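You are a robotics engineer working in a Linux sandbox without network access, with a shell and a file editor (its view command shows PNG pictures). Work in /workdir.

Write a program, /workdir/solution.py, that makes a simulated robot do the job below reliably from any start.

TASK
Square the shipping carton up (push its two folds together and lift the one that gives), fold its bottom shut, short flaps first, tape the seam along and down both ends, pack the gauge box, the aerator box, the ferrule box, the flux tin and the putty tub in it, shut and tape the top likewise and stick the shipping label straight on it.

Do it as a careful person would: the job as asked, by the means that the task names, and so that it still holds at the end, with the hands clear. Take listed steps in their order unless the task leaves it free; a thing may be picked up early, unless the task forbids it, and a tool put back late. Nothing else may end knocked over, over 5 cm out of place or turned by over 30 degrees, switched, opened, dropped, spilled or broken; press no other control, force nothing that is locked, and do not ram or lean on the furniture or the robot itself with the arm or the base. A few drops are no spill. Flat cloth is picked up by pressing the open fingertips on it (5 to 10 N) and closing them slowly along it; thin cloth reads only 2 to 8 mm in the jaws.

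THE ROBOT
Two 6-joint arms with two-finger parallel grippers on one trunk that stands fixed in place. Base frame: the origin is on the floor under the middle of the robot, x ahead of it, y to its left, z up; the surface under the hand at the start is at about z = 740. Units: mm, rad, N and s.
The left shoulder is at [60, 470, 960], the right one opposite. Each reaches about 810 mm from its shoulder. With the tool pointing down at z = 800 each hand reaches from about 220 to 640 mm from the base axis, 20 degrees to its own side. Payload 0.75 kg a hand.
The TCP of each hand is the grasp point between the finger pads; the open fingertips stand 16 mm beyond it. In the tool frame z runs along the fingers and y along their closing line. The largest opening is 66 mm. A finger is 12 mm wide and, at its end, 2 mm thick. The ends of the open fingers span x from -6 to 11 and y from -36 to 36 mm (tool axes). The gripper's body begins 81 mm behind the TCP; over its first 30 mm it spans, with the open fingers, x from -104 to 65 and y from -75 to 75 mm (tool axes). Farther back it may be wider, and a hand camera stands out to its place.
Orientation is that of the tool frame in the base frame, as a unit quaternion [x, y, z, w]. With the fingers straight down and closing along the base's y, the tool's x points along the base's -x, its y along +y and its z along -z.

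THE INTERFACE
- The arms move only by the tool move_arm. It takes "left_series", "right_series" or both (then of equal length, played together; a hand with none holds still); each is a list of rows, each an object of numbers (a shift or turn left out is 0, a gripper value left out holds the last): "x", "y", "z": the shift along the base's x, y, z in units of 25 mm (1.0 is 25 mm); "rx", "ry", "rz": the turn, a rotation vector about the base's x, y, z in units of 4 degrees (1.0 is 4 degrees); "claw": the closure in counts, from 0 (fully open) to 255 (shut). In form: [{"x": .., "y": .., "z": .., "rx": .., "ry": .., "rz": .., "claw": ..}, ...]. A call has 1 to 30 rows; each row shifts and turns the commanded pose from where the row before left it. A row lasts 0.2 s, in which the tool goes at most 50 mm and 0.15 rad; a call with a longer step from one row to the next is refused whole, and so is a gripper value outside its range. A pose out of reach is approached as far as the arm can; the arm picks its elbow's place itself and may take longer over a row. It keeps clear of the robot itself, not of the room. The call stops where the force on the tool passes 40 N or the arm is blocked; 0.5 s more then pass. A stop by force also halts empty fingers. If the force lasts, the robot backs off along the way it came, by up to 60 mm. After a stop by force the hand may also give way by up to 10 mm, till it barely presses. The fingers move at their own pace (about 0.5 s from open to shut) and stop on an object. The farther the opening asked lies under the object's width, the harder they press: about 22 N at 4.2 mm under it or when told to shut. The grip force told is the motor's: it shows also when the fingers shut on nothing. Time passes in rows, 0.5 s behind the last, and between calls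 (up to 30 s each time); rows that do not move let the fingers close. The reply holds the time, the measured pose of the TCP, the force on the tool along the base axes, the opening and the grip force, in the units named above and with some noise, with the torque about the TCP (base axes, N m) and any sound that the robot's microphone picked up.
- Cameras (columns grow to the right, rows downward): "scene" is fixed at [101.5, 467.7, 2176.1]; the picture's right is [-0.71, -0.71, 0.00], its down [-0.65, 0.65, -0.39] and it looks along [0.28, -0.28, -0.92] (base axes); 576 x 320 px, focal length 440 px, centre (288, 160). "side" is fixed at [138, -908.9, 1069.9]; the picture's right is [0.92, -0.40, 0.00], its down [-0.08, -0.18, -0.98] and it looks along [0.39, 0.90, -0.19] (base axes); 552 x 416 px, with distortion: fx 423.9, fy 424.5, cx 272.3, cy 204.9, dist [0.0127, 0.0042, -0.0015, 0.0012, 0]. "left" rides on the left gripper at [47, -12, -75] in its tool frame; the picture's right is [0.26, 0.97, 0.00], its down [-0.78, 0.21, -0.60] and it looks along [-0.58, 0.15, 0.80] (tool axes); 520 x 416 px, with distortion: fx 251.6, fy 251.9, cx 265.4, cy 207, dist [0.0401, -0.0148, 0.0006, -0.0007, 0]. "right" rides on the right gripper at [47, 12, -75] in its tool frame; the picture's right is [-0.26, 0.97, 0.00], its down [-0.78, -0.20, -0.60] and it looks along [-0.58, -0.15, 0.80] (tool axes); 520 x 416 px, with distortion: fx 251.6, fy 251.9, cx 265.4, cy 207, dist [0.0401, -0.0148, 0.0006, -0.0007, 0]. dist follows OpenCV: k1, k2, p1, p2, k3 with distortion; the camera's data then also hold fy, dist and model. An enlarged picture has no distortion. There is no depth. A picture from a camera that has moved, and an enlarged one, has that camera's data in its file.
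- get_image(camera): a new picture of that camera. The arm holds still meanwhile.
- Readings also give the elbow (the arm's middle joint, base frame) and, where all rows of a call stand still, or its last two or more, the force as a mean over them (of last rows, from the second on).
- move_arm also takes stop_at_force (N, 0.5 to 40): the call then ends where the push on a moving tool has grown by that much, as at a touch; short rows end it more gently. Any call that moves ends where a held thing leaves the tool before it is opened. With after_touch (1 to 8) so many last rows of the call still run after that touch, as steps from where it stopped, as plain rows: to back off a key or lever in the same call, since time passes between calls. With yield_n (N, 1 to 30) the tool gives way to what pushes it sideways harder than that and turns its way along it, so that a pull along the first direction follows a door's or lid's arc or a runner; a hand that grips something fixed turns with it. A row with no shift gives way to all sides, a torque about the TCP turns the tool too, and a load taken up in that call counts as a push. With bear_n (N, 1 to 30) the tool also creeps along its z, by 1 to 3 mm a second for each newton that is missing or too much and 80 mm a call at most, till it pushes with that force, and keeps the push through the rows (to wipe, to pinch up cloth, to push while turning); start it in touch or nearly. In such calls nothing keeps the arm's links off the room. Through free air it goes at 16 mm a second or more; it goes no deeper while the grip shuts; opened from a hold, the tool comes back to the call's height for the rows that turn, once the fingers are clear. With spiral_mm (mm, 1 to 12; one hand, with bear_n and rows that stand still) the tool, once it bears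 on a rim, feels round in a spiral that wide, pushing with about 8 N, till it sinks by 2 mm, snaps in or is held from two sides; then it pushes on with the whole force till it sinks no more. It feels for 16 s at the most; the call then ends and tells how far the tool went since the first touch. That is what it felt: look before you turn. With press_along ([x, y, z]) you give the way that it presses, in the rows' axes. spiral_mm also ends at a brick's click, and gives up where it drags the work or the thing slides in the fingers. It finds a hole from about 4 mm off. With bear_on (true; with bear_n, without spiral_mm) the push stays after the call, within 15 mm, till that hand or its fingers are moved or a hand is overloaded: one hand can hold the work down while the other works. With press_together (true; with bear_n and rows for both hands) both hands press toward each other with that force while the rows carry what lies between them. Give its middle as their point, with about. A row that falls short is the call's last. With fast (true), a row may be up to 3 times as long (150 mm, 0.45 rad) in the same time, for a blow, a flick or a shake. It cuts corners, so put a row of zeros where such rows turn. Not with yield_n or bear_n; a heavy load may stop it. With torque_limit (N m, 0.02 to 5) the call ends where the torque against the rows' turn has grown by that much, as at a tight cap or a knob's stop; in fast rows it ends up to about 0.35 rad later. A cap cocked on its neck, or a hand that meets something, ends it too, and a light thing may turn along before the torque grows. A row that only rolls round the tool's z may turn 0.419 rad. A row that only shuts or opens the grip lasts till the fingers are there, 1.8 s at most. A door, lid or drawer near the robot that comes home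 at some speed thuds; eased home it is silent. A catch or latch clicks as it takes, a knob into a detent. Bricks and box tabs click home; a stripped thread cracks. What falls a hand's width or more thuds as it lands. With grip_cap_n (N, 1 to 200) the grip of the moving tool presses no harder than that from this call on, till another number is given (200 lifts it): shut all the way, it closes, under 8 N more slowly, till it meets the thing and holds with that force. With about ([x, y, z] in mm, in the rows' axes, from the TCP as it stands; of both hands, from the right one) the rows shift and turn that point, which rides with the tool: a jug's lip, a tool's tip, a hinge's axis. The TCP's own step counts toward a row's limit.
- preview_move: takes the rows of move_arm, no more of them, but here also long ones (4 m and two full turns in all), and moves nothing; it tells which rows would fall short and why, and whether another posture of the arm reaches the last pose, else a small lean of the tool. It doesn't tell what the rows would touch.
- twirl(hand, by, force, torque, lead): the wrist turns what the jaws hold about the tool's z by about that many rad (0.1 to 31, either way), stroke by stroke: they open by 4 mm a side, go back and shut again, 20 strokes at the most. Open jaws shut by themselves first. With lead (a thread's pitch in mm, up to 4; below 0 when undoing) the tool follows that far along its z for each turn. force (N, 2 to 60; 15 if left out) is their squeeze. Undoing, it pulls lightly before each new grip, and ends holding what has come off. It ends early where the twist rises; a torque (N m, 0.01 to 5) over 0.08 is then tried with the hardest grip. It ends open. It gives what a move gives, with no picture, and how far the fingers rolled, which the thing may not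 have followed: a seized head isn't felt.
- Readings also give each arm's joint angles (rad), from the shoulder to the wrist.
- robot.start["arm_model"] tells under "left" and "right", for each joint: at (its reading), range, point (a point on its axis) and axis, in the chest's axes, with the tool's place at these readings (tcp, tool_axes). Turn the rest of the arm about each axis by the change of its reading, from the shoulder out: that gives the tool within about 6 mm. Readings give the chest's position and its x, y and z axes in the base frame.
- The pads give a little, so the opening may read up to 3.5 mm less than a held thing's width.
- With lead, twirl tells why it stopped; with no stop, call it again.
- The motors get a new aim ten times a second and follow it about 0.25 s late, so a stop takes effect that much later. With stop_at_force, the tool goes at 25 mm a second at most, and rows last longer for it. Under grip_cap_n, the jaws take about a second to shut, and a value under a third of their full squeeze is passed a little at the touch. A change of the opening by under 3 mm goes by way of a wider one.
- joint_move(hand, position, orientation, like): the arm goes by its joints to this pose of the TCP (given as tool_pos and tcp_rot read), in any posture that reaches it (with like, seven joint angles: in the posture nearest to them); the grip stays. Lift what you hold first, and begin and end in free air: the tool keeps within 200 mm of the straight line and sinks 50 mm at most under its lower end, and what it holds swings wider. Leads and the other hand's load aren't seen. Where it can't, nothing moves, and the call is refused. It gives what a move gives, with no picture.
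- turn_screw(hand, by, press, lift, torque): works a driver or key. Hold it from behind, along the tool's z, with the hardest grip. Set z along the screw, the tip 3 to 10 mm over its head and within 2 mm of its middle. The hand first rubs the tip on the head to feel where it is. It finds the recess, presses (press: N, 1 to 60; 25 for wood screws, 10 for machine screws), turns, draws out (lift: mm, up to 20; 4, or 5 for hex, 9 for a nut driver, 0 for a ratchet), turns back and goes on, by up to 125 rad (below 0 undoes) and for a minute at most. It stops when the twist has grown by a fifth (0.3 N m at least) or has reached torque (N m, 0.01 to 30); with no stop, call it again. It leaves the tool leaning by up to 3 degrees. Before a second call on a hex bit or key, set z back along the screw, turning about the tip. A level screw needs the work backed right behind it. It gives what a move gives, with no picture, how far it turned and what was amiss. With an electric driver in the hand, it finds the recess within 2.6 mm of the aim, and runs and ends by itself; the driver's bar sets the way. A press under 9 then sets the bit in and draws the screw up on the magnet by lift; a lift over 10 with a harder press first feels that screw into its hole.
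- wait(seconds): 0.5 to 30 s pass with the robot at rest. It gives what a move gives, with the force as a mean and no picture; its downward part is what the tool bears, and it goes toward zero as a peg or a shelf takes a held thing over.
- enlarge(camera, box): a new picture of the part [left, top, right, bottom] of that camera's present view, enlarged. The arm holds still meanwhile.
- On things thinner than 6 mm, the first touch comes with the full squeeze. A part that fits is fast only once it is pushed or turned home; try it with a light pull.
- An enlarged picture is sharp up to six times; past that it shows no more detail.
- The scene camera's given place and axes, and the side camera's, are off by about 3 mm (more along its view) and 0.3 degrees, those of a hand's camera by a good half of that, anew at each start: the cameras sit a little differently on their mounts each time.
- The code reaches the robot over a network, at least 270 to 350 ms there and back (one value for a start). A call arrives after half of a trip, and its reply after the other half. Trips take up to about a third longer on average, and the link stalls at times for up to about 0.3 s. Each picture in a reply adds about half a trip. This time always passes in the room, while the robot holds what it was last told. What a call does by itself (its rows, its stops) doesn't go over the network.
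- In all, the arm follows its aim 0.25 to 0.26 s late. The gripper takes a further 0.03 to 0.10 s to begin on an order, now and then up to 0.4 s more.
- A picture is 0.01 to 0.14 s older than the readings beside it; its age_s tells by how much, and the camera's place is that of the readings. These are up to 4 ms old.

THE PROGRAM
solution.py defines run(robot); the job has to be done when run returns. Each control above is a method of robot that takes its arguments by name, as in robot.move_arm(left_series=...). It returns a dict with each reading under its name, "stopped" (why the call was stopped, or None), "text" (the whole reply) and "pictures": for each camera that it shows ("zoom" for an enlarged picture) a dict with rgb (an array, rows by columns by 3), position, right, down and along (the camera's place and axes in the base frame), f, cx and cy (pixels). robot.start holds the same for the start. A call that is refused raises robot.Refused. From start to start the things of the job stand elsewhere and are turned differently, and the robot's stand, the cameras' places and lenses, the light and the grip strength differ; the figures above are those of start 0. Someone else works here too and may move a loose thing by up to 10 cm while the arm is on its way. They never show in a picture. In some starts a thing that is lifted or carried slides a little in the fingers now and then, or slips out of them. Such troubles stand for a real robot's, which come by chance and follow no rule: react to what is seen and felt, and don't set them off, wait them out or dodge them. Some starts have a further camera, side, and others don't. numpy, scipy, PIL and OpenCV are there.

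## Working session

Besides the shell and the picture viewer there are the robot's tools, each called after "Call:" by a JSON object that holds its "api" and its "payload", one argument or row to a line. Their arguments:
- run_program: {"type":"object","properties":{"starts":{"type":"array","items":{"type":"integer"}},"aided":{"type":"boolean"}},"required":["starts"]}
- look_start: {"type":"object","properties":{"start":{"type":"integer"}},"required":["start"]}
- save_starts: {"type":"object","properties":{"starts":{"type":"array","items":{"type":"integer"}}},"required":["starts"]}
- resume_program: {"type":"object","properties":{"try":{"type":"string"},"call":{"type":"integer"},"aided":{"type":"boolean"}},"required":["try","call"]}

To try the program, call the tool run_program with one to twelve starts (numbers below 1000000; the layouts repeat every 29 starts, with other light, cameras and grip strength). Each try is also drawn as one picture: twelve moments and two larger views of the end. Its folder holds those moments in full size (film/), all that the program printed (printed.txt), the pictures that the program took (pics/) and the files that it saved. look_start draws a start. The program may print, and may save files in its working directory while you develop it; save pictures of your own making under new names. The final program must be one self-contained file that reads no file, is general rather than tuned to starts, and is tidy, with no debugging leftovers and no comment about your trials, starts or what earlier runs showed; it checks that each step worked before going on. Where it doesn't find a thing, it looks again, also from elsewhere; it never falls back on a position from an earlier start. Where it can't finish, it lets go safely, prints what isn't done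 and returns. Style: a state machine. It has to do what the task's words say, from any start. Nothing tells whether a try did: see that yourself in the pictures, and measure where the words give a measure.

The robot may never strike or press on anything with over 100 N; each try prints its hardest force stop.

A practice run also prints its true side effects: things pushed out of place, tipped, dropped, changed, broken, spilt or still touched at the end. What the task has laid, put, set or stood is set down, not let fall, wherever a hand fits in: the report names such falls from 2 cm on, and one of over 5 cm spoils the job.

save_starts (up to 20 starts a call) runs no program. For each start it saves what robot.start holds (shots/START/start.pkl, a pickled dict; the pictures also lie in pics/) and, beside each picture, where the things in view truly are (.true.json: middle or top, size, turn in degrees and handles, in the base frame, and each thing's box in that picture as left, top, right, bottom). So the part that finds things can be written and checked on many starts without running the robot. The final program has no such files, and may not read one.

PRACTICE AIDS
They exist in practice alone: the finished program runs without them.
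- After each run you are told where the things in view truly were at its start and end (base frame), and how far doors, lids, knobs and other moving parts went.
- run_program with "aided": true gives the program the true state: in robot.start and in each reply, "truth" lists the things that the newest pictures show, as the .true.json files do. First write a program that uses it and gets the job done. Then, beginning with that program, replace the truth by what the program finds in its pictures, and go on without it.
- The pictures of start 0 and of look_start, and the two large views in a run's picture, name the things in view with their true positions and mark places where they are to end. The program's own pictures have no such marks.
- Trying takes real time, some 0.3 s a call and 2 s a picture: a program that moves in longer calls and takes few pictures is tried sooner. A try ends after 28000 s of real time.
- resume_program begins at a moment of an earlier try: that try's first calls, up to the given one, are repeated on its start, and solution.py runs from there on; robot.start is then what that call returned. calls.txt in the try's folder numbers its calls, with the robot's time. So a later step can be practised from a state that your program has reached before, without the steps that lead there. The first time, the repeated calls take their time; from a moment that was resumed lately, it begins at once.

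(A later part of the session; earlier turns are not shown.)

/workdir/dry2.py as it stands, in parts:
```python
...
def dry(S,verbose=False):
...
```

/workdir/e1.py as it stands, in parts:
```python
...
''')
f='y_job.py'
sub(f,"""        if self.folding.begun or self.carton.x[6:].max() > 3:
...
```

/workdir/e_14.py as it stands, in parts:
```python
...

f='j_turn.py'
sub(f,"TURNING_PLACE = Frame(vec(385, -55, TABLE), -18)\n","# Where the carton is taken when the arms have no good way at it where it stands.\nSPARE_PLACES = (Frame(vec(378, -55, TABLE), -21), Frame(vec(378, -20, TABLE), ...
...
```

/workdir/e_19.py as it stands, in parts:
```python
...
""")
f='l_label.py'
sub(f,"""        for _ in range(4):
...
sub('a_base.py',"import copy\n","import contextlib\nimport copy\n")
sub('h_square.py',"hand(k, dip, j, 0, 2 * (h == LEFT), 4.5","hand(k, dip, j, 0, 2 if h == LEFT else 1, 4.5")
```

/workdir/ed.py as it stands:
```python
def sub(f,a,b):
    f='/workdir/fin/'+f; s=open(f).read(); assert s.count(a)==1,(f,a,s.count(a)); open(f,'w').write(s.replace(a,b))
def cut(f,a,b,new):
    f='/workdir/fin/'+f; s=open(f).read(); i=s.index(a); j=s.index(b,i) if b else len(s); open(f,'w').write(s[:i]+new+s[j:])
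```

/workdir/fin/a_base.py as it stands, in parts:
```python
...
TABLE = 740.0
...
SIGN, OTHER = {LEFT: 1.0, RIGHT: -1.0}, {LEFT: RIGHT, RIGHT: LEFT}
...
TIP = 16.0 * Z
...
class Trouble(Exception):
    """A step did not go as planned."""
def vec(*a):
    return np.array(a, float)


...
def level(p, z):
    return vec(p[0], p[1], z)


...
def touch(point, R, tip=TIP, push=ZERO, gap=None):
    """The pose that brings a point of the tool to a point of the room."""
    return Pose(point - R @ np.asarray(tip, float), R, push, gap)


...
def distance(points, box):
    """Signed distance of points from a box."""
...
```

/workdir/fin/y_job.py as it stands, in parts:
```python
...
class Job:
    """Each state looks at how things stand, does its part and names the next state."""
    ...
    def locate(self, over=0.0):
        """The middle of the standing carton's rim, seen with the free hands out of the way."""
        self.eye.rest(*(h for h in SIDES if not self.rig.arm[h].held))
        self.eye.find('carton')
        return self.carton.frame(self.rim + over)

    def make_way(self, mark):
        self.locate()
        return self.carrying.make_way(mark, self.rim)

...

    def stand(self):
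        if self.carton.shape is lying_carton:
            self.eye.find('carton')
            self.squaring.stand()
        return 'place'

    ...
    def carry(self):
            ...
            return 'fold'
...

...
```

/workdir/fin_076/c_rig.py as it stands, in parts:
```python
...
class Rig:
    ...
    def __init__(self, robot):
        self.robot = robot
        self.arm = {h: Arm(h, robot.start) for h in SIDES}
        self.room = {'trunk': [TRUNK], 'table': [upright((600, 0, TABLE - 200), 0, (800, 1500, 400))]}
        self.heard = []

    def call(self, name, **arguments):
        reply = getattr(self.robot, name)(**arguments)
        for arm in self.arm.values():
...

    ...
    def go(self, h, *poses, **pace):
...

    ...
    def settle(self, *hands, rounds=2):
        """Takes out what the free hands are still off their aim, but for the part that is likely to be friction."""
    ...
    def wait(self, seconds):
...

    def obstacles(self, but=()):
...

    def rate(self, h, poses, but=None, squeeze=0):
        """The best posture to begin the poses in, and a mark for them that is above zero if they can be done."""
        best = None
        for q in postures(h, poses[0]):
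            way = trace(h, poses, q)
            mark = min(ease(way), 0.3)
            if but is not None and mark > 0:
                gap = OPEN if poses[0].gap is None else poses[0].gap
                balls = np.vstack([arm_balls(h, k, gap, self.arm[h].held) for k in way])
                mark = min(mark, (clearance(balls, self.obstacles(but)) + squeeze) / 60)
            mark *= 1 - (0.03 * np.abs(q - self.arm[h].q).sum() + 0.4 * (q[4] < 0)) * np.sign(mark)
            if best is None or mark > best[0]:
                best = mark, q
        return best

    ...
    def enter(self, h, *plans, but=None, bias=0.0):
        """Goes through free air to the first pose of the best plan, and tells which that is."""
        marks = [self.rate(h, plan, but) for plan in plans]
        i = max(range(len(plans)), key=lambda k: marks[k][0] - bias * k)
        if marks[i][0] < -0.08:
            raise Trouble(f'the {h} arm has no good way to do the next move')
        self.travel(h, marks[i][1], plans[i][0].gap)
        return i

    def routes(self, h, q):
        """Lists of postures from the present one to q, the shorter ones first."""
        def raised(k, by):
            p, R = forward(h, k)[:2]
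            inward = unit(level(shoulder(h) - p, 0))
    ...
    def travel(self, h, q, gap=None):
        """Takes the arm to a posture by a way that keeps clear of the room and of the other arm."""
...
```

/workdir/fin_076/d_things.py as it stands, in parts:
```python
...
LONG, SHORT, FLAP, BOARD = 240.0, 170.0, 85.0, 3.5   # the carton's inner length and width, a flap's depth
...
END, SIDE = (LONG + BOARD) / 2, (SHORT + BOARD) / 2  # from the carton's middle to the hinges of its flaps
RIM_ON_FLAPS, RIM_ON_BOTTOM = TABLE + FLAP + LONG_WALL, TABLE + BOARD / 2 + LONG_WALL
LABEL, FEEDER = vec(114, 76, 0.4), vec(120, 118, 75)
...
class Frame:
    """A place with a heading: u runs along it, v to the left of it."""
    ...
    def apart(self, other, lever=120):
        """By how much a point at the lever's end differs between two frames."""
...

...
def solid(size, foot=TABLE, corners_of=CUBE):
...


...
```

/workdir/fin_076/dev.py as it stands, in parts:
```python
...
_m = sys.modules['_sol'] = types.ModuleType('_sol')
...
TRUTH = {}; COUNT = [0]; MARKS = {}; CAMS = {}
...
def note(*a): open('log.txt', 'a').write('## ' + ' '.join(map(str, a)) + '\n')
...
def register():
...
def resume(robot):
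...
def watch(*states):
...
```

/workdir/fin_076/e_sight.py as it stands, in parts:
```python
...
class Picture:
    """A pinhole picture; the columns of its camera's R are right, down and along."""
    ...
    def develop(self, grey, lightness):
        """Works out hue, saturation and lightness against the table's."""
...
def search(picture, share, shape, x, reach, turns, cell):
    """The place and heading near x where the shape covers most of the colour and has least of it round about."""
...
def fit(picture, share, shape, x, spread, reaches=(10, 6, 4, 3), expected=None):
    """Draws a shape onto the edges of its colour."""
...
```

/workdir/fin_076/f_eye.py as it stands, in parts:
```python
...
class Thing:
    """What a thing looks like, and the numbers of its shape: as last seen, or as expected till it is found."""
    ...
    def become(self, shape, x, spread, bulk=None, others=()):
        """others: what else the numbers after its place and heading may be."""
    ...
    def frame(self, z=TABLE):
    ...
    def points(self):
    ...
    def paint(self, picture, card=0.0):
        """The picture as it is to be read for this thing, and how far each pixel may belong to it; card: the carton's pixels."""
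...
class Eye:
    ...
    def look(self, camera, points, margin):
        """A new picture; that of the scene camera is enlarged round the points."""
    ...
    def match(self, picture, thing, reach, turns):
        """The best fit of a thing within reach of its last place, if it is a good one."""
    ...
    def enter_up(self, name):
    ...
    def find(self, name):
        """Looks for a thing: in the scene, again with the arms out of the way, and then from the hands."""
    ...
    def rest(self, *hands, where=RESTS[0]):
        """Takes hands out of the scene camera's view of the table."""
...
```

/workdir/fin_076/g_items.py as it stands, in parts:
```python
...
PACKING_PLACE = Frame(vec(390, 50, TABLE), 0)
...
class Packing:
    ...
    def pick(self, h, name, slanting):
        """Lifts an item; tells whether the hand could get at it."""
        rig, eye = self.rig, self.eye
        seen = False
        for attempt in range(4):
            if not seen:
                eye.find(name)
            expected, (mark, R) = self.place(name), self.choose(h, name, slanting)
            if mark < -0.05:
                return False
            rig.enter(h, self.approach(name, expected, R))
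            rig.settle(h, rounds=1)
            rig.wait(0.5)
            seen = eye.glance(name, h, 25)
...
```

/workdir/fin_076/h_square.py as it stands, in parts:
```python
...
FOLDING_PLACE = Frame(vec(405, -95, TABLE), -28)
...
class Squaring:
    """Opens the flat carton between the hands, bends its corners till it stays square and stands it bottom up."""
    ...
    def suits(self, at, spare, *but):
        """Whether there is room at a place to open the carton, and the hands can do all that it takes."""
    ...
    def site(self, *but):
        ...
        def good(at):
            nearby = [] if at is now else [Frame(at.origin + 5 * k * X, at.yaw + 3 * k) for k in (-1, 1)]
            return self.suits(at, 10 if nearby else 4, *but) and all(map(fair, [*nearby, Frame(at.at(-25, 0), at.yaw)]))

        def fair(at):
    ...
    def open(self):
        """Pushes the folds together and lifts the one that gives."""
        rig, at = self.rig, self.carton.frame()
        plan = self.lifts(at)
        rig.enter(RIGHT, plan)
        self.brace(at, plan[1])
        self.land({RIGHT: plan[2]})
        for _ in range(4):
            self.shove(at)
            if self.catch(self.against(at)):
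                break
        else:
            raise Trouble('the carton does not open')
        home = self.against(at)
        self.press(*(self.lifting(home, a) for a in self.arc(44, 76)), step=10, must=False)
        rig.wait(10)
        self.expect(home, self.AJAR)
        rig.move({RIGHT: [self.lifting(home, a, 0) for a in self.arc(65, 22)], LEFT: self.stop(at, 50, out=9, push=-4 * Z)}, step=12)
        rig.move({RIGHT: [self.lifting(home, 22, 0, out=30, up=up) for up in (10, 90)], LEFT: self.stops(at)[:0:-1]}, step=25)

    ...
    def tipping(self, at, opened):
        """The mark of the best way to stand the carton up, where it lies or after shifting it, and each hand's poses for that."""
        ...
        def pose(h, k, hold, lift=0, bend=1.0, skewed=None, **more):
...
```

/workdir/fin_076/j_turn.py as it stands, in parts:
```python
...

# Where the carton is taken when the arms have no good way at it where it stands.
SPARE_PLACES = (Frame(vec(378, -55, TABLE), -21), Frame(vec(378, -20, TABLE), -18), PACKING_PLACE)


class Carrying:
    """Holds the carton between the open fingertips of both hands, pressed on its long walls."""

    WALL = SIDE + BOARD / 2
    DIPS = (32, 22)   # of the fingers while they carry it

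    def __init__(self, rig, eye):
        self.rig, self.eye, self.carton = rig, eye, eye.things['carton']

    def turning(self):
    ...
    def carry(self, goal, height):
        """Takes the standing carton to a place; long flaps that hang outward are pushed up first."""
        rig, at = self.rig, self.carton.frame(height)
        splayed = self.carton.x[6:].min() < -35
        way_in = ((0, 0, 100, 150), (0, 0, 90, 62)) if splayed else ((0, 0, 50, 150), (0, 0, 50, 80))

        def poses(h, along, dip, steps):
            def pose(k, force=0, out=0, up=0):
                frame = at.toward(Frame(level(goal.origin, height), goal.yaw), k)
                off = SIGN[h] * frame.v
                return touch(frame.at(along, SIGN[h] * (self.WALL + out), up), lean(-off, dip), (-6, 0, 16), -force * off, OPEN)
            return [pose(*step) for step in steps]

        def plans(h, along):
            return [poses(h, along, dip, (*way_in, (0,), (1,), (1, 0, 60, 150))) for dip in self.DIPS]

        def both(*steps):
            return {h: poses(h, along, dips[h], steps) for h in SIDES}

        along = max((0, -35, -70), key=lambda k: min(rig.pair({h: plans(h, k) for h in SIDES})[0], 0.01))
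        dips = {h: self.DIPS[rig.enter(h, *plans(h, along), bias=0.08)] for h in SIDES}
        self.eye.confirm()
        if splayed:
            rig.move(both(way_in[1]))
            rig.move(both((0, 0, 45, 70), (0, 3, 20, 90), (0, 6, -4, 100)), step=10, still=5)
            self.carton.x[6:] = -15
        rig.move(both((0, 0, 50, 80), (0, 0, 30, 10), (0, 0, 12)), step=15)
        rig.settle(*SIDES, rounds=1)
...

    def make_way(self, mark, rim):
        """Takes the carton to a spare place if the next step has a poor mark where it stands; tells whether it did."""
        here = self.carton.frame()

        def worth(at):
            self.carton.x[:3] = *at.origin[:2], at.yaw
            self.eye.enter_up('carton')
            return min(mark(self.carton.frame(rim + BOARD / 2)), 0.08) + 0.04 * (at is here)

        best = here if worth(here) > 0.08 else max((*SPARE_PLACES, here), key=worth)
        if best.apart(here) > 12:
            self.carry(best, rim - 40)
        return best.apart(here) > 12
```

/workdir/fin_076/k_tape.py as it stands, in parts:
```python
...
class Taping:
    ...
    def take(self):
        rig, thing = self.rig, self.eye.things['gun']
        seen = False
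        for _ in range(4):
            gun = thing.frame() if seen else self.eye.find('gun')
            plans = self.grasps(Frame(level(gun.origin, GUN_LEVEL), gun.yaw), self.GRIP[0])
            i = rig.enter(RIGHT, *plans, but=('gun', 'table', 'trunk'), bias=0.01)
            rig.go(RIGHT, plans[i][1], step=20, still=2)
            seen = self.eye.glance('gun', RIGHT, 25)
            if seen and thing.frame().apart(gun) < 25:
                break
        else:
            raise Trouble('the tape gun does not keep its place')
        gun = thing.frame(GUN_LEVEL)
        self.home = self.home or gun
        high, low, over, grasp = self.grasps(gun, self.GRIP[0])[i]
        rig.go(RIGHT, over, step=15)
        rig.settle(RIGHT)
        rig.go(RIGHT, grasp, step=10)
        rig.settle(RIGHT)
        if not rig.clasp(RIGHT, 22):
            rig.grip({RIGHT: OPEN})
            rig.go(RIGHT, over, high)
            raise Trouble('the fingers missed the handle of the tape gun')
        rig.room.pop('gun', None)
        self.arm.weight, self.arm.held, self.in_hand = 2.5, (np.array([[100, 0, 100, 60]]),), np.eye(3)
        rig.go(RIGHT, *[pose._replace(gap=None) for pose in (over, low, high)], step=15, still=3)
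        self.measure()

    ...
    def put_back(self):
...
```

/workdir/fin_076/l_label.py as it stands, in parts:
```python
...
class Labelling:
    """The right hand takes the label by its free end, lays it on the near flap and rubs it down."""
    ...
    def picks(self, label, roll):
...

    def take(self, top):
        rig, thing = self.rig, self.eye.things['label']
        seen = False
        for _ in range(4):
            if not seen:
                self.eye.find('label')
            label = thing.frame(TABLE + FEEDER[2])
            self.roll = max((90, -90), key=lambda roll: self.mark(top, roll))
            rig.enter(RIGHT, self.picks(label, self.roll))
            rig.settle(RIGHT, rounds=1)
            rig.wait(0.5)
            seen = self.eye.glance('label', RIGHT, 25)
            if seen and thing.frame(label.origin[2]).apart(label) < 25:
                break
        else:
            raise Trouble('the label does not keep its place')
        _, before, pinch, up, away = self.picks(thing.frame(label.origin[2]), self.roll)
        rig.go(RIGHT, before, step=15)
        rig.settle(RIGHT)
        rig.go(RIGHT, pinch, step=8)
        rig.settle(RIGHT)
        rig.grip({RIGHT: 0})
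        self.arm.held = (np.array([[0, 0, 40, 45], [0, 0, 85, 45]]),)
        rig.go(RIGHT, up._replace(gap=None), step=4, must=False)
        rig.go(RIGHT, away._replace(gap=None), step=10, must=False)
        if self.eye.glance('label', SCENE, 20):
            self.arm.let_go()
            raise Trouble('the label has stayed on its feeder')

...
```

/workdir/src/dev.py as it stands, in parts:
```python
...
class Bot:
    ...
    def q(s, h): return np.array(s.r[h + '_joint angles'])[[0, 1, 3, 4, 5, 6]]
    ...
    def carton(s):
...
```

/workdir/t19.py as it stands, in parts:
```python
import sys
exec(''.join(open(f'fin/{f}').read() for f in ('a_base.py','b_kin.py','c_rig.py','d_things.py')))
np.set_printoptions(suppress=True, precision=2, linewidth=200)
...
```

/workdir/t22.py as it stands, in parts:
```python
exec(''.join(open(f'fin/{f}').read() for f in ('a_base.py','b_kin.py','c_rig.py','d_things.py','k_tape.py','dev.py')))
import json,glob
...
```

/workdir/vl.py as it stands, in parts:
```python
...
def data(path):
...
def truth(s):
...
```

```bash
cd /workdir && cat > e_23.py <<'EOF'
from ed import *
# postures that could not be reached
sub('c_rig.py',"""        self.heard = []

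""","""        self.heard = []
        self.balked = []   # arms, with the postures that they have failed to get to

""")
sub('c_rig.py',"""            mark *= 1 - (0.03""","""            for side, failed in self.balked:
                if side == h and np.abs(q - failed).max() < 0.1:
                    mark = min(mark, 0) - 0.015
            mark *= 1 - (0.03""")
sub('c_rig.py',"""        self.travel(h, marks[i][1], plans[i][0].gap)
        return i
""","""        try:
            self.travel(h, marks[i][1], plans[i][0].gap)
        except Trouble:
            self.balked.append((h, marks[i][1]))
            raise
        return i
""")
# site
sub('h_square.py',"""            return self.suits(at, 10 if nearby else 4, *but) and all(map(fair, [*nearby, Frame(at.at(-25, 0), at.yaw)]))
""","""            pushed = Frame(at.at(-25, 0), at.yaw)
            return (self.suits(at, 10 if nearby else 4, *but) and all(map(fair, [*nearby, pushed]))
                    and (but or self.tipping(pushed, 92)[0] > 0))
""")
sub('h_square.py',"""    def stand(self):
""","""    def mark(self, at):
        \"\"\"How well the opened carton can be stood up from where it lies, and how much room it has there.\"\"\"
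        at, boxes = Frame(level(at.origin, TABLE), at.yaw), self.rig.obstacles(('carton', 'table', 'trunk'))
        ground = np.array([at.at(i, j, 8) for i in np.linspace(-END, END, 9) for j in np.linspace(-137, 137, 9)])
        return min(self.tipping(at, self.carton.x[3])[0], *(distance(ground, box).min() / 50 + 0.05 for box in boxes))

    def stand(self):
""")
# carrying the lying carton
sub('j_turn.py',"""# Where the carton is taken when the arms have no good way at it where it stands.
SPARE_PLACES = (Frame(vec(378, -55, TABLE), -21), Frame(vec(378, -20, TABLE), -18), PACKING_PLACE)
""","""# Where the carton is taken when the arms have no good way at it where it stands, or where it lies.
SPARE_PLACES = (Frame(vec(378, -55, TABLE), -21), Frame(vec(378, -20, TABLE), -18), PACKING_PLACE)
LYING_PLACES = (Frame(vec(455, 20, TABLE), -90), Frame(vec(435, -20, TABLE), -90), Frame(vec(425, 50, TABLE), -90))
""")
sub('j_turn.py',"pressed on its long walls.","pressed on two of its walls.")
sub('j_turn.py',"""        \"\"\"Takes the standing carton to a place; long flaps that hang outward are pushed up first.\"\"\"
        rig, at = self.rig, self.carton.frame(height)
        splayed = self.carton.x[6:].min() < -35
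""","""        \"\"\"Takes the carton to a place: lying, by its short walls; standing, by its long ones, under flaps that it pushes up.\"\"\"
        rig, at = self.rig, self.carton.frame(height)
        quarter, wall = (90, END + BOARD / 2) if self.carton.shape is lying_carton else (0, self.WALL)
        splayed = self.carton.x[6:].min(initial=0) < -35
""")
sub('j_turn.py',"""                off = SIGN[h] * frame.v
                return touch(frame.at(along, SIGN[h] * (self.WALL + out), up), lean""","""                frame = Frame(frame.origin, frame.yaw + quarter)
                off = SIGN[h] * frame.v
                return touch(frame.at(along, SIGN[h] * (wall + out), up), lean""")
sub('j_turn.py',"along = max((0, -35, -70), key","along = 0 if quarter else max((0, -35, -70), key")
cut('j_turn.py',"    def make_way(self, mark, rim):","        return best.apart(here) > 12","""    def make_way(self, mark, rim):
        \"\"\"Takes the carton to a spare place if the next step has a poor mark where it is; tells whether it did.\"\"\"
        here, places = self.carton.frame(), LYING_PLACES if self.carton.shape is lying_carton else SPARE_PLACES

        def worth(at):
            self.carton.x[:3] = *at.origin[:2], at.yaw
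            self.eye.enter_up('carton')
            return min(mark(self.carton.frame(rim + BOARD / 2)), 0.08) + 0.04 * (at is here)

        best = here if worth(here) > 0.08 else max((*places, here), key=worth)
        if best.apart(here) > 12:
            self.carry(best, rim - 40)
""")
sub('y_job.py',"""            self.eye.find('carton')
            self.squaring.stand()
""","""            self.eye.find('carton')
            if self.carrying.make_way(self.squaring.mark, TABLE + SHORT):
                return 'stand'
            self.squaring.stand()
""")
# label
cut('l_label.py',"    def take(self, top):","        rig.go(RIGHT, before, step=15)","""    def sight(self):
        \"\"\"The label on its feeder as the right hand sees it, if it does; its size in the picture gives its height.\"\"\"
        thing = copy.copy(self.eye.things['label'])
        thing.become(lambda x: solid(LABEL, x[3])(x), (*thing.x, TABLE + FEEDER[2]), (*thing.spread, 4))
        found = self.eye.match(self.eye.look(RIGHT, thing.points(), 45), thing, 25, range(-24, 25, 4))
        return found and Frame(found.x[[0, 1, 3]], found.x[2])

    def take(self, top):
        rig, label = self.rig, None
        for attempt in range(4):
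            earlier, found = label, self.eye.find('label')
            label = Frame(found.at(0, 0, FEEDER[2]), found.yaw)
            self.roll = max((90, -90), key=lambda roll: self.mark(top, roll))
            rig.enter(RIGHT, self.picks(label, self.roll))
            rig.settle(RIGHT, rounds=1)
            rig.wait(0.5)
            seen = self.sight()
            if seen and seen.apart(label) < 25 or attempt and label.apart(earlier) < 6:
                break
        else:
            raise Trouble('the label does not keep its place')
        _, before, pinch, up, away = self.picks(seen or label, self.roll)
""")
sub('k_tape.py',"        for _ in range(4):\n            gun =","        for attempt in range(4):\n            gun =")
sub('k_tape.py',"if seen and thing.frame().apart(gun) < 25:","if (seen or attempt == 2) and thing.frame().apart(gun) < 25:")
EOF
cat ed.py; python3 e_23.py; diff fin_076/l_label.py fin/l_label.py; diff fin_076/j_turn.py fin/j_turn.py
cat > t85.py <<'EOF'
from vl import *
for S,f,grey,us in ((238,680,(.04,.1),94),(248,691,(-.03,.07),94),(249,666,(.06,.1),130),(250,662,(.01,.07),115),(252,724,(.08,.17),115),(254,712,(0,.06),109),(256,693,(.1,.16),104),(258,707,(-.02,-.04),118),(259,689,(-.05,-.01),92),(260,696,(.06,.14),91)):
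    T=truth(S%29)['shipping label']; c=np.array(T['centre'])
    Q=Picture(data(f'runs/076_start{S}/pics/{f}_zoom.png')); Q.develop(vec(*grey),us)
    th=Thing('label', ('white',), lambda x:solid(LABEL,x[3])(x), (*c[:2], T['yaw']+90,815), (20, 20, 8,4), range(-56, 57, 8), feeder)
    P,share=th.paint(Q)
    mark,x=search(P,share,th.shape,th.x,45,range(-24,25,4),3); F=fit(P,share,th.shape,x,th.spread,(7.5,6,4,3)); G=fit(P,share,th.shape,x,(20,20,8,.001),(7.5,6,4,3))
    print(S,F.x-th.x,'%.2f'%F.match,'| fixed height',G.x-th.x,'%.2f'%G.match)
EOF
python3 t85.py
```

```text
def sub(f,a,b):
    f='/workdir/fin/'+f; s=open(f).read(); assert s.count(a)==1,(f,a,s.count(a)); open(f,'w').write(s.replace(a,b))
def cut(f,a,b,new):
    f='/workdir/fin/'+f; s=open(f).read(); i=s.index(a); j=s.index(b,i) if b else len(s); open(f,'w').write(s[:i]+new+s[j:])
31a32,38
>     def sight(self):
>         """The label on its feeder as the right hand sees it, if it does; its size in the picture gives its height."""
>         thing = copy.copy(self.eye.things['label'])
>         thing.become(lambda x: solid(LABEL, x[3])(x), (*thing.x, TABLE + FEEDER[2]), (*thing.spread, 4))
>         found = self.eye.match(self.eye.look(RIGHT, thing.points(), 45), thing, 25, range(-24, 25, 4))
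>         return found and Frame(found.x[[0, 1, 3]], found.x[2])
> 
33,38c40,43
<         rig, thing = self.rig, self.eye.things['label']
<         seen = False
<         for _ in range(4):
<             if not seen:
<                 self.eye.find('label')
<             label = thing.frame(TABLE + FEEDER[2])
---
>         rig, label = self.rig, None
>         for attempt in range(4):
>             earlier, found = label, self.eye.find('label')
>             label = Frame(found.at(0, 0, FEEDER[2]), found.yaw)
43,44c48,49
<             seen = self.eye.glance('label', RIGHT, 25)
<             if seen and thing.frame(label.origin[2]).apart(label) < 25:
---
>             seen = self.sight()
>             if seen and seen.apart(label) < 25 or attempt and label.apart(earlier) < 6:
48c53
<         _, before, pinch, up, away = self.picks(thing.frame(label.origin[2]), self.roll)
---
>         _, before, pinch, up, away = self.picks(seen or label, self.roll)
5c5
< # Where the carton is taken when the arms have no good way at it where it stands.
---
> # Where the carton is taken when the arms have no good way at it where it stands, or where it lies.
6a7
> LYING_PLACES = (Frame(vec(455, 20, TABLE), -90), Frame(vec(435, -20, TABLE), -90), Frame(vec(425, 50, TABLE), -90))
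10c11
<     """Holds the carton between the open fingertips of both hands, pressed on its long walls."""
---
>     """Holds the carton between the open fingertips of both hands, pressed on two of its walls."""
59c60
<         """Takes the standing carton to a place; long flaps that hang outward are pushed up first."""
---
>         """Takes the carton to a place: lying, by its short walls; standing, by its long ones, under flaps that it pushes up."""
61c62,63
<         splayed = self.carton.x[6:].min() < -35
---
>         quarter, wall = (90, END + BOARD / 2) if self.carton.shape is lying_carton else (0, self.WALL)
>         splayed = self.carton.x[6:].min(initial=0) < -35
66a69
>                 frame = Frame(frame.origin, frame.yaw + quarter)
68c71
<                 return touch(frame.at(along, SIGN[h] * (self.WALL + out), up), lean(-off, dip), (-6, 0, 16), -force * off, OPEN)
---
>                 return touch(frame.at(along, SIGN[h] * (wall + out), up), lean(-off, dip), (-6, 0, 16), -force * off, OPEN)
77c80
<         along = max((0, -35, -70), key=lambda k: min(rig.pair({h: plans(h, k) for h in SIDES})[0], 0.01))
---
>         along = 0 if quarter else max((0, -35, -70), key=lambda k: min(rig.pair({h: plans(h, k) for h in SIDES})[0], 0.01))
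93,94c96,97
<         """Takes the carton to a spare place if the next step has a poor mark where it stands; tells whether it did."""
<         here = self.carton.frame()
---
>         """Takes the carton to a spare place if the next step has a poor mark where it is; tells whether it did."""
>         here, places = self.carton.frame(), LYING_PLACES if self.carton.shape is lying_carton else SPARE_PLACES
101c104
<         best = here if worth(here) > 0.08 else max((*SPARE_PLACES, here), key=worth)
---
>         best = here if worth(here) > 0.08 else max((*places, here), key=worth)
238 [ 0.7 -5.7  0.2  3.1] 0.99 | fixed height [ 4.6 -6.6  0.   0. ] 0.98
248 [ 2.2 -4.7 -0.6  3.5] 1.00 | fixed height [ 5.7 -5.7 -0.5  0. ] 0.92
249 [-6.8 -0.9 -2.  -6.1] 0.78 | fixed height [-12.1  -4.2  -2.3  -0. ] 0.42
250 [-7.3 15.3  2.6 -5.4] 0.96 | fixed height [-14.   14.8   2.5  -0. ] 0.47
252 [20.3  8.9  3.2  9.7] 0.81 | fixed height [46.1 11.   4.4  0. ] 0.50
254 [ -0.8 -26.4  -4.7 -10.9] 0.75 | fixed height [-11.6 -25.   -4.8   0. ] 0.44
256 [-0.8 -1.2  1.4  1.3] 1.00 | fixed height [ 0.6 -1.6  1.4  0. ] 1.00
258 [-16.6  18.2   4.3 -10.8] 0.85 | fixed height [-25.   19.8   4.2  -0. ] 0.47
259 [-5.  18.4  3.4  8.1] 0.93 | fixed height [ 3.1 17.9  3.4  0. ] 0.52
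260 [-4.9  8.2  0.1 -6.4] 0.98 | fixed height [-10.5   6.7   0.1  -0. ] 0.48
```

```bash
cd /workdir && cat exp/full.py; cat mk2.sh; cat > t86.py <<'EOF'
from dry2 import *
class Stop(BaseException): pass
_c=Carrying.carry; _m=Squaring.mark; N=[0]
def carry(s,goal,h):
    print('  carry',s.carton.x[:4].round(),'->',goal.origin[:2]); _e=s.rig.enter
    def enter(h,*plans,**k): print('    ',h,['%.2f/%.2f'%(s.rig.rate(h,p)[0],s.rig.rate(h,p,('carton',))[0]) for p in plans]); return _e(h,*plans,**k)
    s.rig.enter=enter; _c(s,goal,h); del s.rig.enter
def mark(s,at):
    N[0]+=1; t=time.time(); m=_m(s,at); print('  mark',at.origin[:2].round(),round(at.yaw),'%.2f'%m,'%.1fs'%(time.time()-t),end=';'); return -1 if N[0] in(1,5) else m
Carrying.carry=carry; Squaring.mark=mark
Job.place=lambda s:None
for S in sys.argv[1:]: N[0]=0; dry(int(S))
EOF
(python3 t86.py 3 22 16 6 | grep -v JUMP > dryA.txt &  python3 t86.py 28 24 0 17 | grep -v JUMP > dryB.txt; wait); sleep 2; cat dryA.txt dryB.txt | cut -c1-330
```

```text
register()
watch('survey','calibrate','clear','slide','square','stand','place','fold','take_gun','tape','stow_gun','inspect','turn','splay','pack','carry','take_label','lay_label','rub_label')
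def run(robot):
    job, state = resume(robot)
    job.run(state)
#!/bin/bash
cd /workdir; cat fin/[a-y]_*.py fin/dev.py "$@" > solution.py; python3 -m py_compile solution.py
  mark [459.  87.] -105 0.17 0.3s;  mark [455.  20.] -90 0.23 0.2s;  mark [435. -20.] -90 0.22 0.2s;  mark [425.  50.] -90 0.22 0.2s;  mark [459.  87.] -105 0.17 0.3s;  carry [ 459.   87. -105.   87.] -> [455.  20.]
     left ['0.23/0.23', '0.22/0.22']
     right ['0.28/0.28', '0.27/0.27']
  mark [455.  20.] -90 0.22 0.2s;3 t241 ga[305, 344] fe[393, 344] site[452, 60, -105] |
22 t279 ga[318, 332] fl[502, 464] pu[502, 380] site[465, -10, -90] |
  mark [425. 113.] -90 0.23 0.2s;  mark [455.  20.] -90 0.24 0.2s;  mark [435. -20.] -90 0.22 0.2s;  mark [425.  50.] -90 0.23 0.2s;  mark [425. 113.] -90 0.23 0.2s;  carry [425. 113. -90.  87.] -> [455.  20.]
     left ['0.23/0.23', '0.23/0.23']
     right ['0.28/0.28', '0.27/0.27']
  mark [455.  20.] -90 0.22 0.2s;16 t300 ga[340, 488] fl[420, 488] fe[524, 356] pu[596, 404] site[425, 85, -90] | square(limr=-0.07)
  mark [487.  62.] -104 0.23 0.3s;  mark [455.  20.] -90 0.23 0.2s;  mark [435. -20.] -90 0.22 0.2s;  mark [425.  50.] -90 0.22 0.2s;  mark [487.  62.] -104 0.23 0.3s;  carry [ 487.   62. -104.   87.] -> [455.  20.]
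     left ['0.23/0.23', '0.22/0.22']
     right ['0.28/0.28', '0.27/0.27']
  mark [455.  20.] -90 0.22 0.2s;6 t283 pu[303, 407] fe[391, 359] site[480, 35, -104] |
  mark [472.  62.] -104 0.25 0.3s;  mark [455.  20.] -90 0.23 0.2s;  mark [435. -20.] -90 0.22 0.2s;  mark [425.  50.] -90 0.22 0.2s;  mark [472.  62.] -104 0.25 0.3s;  carry [ 472.   62. -104.   87.] -> [455.  20.]
     left ['0.23/0.23', '0.22/0.22']
     right ['0.28/0.28', '0.27/0.27']
  mark [455.  20.] -90 0.22 0.2s;28 t279 ae[282, 514] fl[282, 358] neglclear site[465, 35, -104] |
24 t274 ga[338, 303] fl[410, 303] pu[482, 303] site[435, -40, -90] |
  mark [480.  63.] -90 0.24 0.2s;  mark [455.  20.] -90 0.24 0.2s;  mark [435. -20.] -90 0.21 0.2s;  mark [425.  50.] -90 0.23 0.2s;  mark [480.  63.] -90 0.24 0.2s;  carry [480.  63. -90.  87.] -> [455.  20.]
     left ['0.23/0.23', '0.23/0.23']
     right ['0.28/0.28', '0.27/0.27']
  mark [455.  20.] -90 0.22 0.2s;0 t302 ga[340, 374] pu[476, 470] fe[580, 470] site[480, 35, -90] | square(limr=-0.03)
  mark [472.  62.] -104 0.25 0.3s;  mark [455.  20.] -90 0.23 0.2s;  mark [435. -20.] -90 0.22 0.2s;  mark [425.  50.] -90 0.22 0.2s;  mark [472.  62.] -104 0.25 0.3s;  carry [ 472.   62. -104.   87.] -> [455.  20.]
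     left ['0.23/0.23', '0.22/0.22']
     right ['0.28/0.28', '0.27/0.27']
  mark [455.  20.] -90 0.22 0.2s;17 t255 fe[383, 397] site[465, 35, -104] |
```

```bash
cd /workdir && python3 - <<'EOF'
from ed import *
sub('h_square.py',"self.tipping(pushed, 92)[0] > 0","self.tipping(pushed, 96)[0] > 0")
EOF
python3 dry2.py 3 | grep -v JUMP
cat > exp/c1.py <<'EOF'
register()
_sight = Labelling.sight
def sight(self):
    r = _sight(self); note('RESULT sight', r and (r.origin.round(1), round(r.yaw, 1)), 'scene', self.eye.things['label'].x.round(1), 'q5', self.arm.q[4].round(2)); return r
Labelling.sight = sight
_cal = Job.calibrate
def calibrate(self):
    _cal(self); return 'take_label'
def take_label(self):
    self.labelling.take(Frame(level(FOLDING_PLACE.origin, RIM_ON_BOTTOM + 2), FOLDING_PLACE.yaw))
    self.rig.call('enlarge', camera='right', box=[0, 0, 520, 416]); note('RESULT held', TRUTH.get('shipping label'), (lambda p: p.p + p.R @ TIP)(self.rig.arm[RIGHT].pose()).round())
    self.labelling.put_back(); self.eye.rest(RIGHT); return 'clear'
Job.calibrate, Job.take_label = calibrate, take_label
_tip = Squaring.tipping
Squaring.tipping = lambda self, at, opened: (1, None) if opened == 96 else _tip(self, at, opened)
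_mark = Squaring.mark; FIRST = []
def forced(self, at):
    FIRST.append(at); m = _mark(self, at); note('RESULT mark', at.origin.round(), round(at.yaw), round(m, 2)); return -1 if at.apart(FIRST[0]) < 30 else m
Squaring.mark = forced
Job.fold = lambda self: None
watch('survey','calibrate','clear','slide','square','stand','place','fold','take_label')
def run(robot):
    job, state = resume(robot)
    job.run(state)
EOF
./mk2.sh exp/c1.py
```

```text
3 t1154 ga[305, 344] fe[393, 344] site[465, 35, -104] | fold(arms=3) take_gun(r:gun=3) fold2(arms=3)
Traceback (most recent call last):
  File "/workdir/dry2.py", line 50, in dry
    seq.append(state[:6]+str(int(rob.t))); state=getattr(job,state)()
                                                 ~~~~~~~~~~~~~~~~~~^^
  File "<string>", line 2540, in take_label
  File "<string>", line 2295, in take
  File "<string>", line 2283, in sight
  File "<string>", line 1003, in match
  File "<string>", line 937, in paint
AttributeError: 'int' object has no attribute 'share'
```

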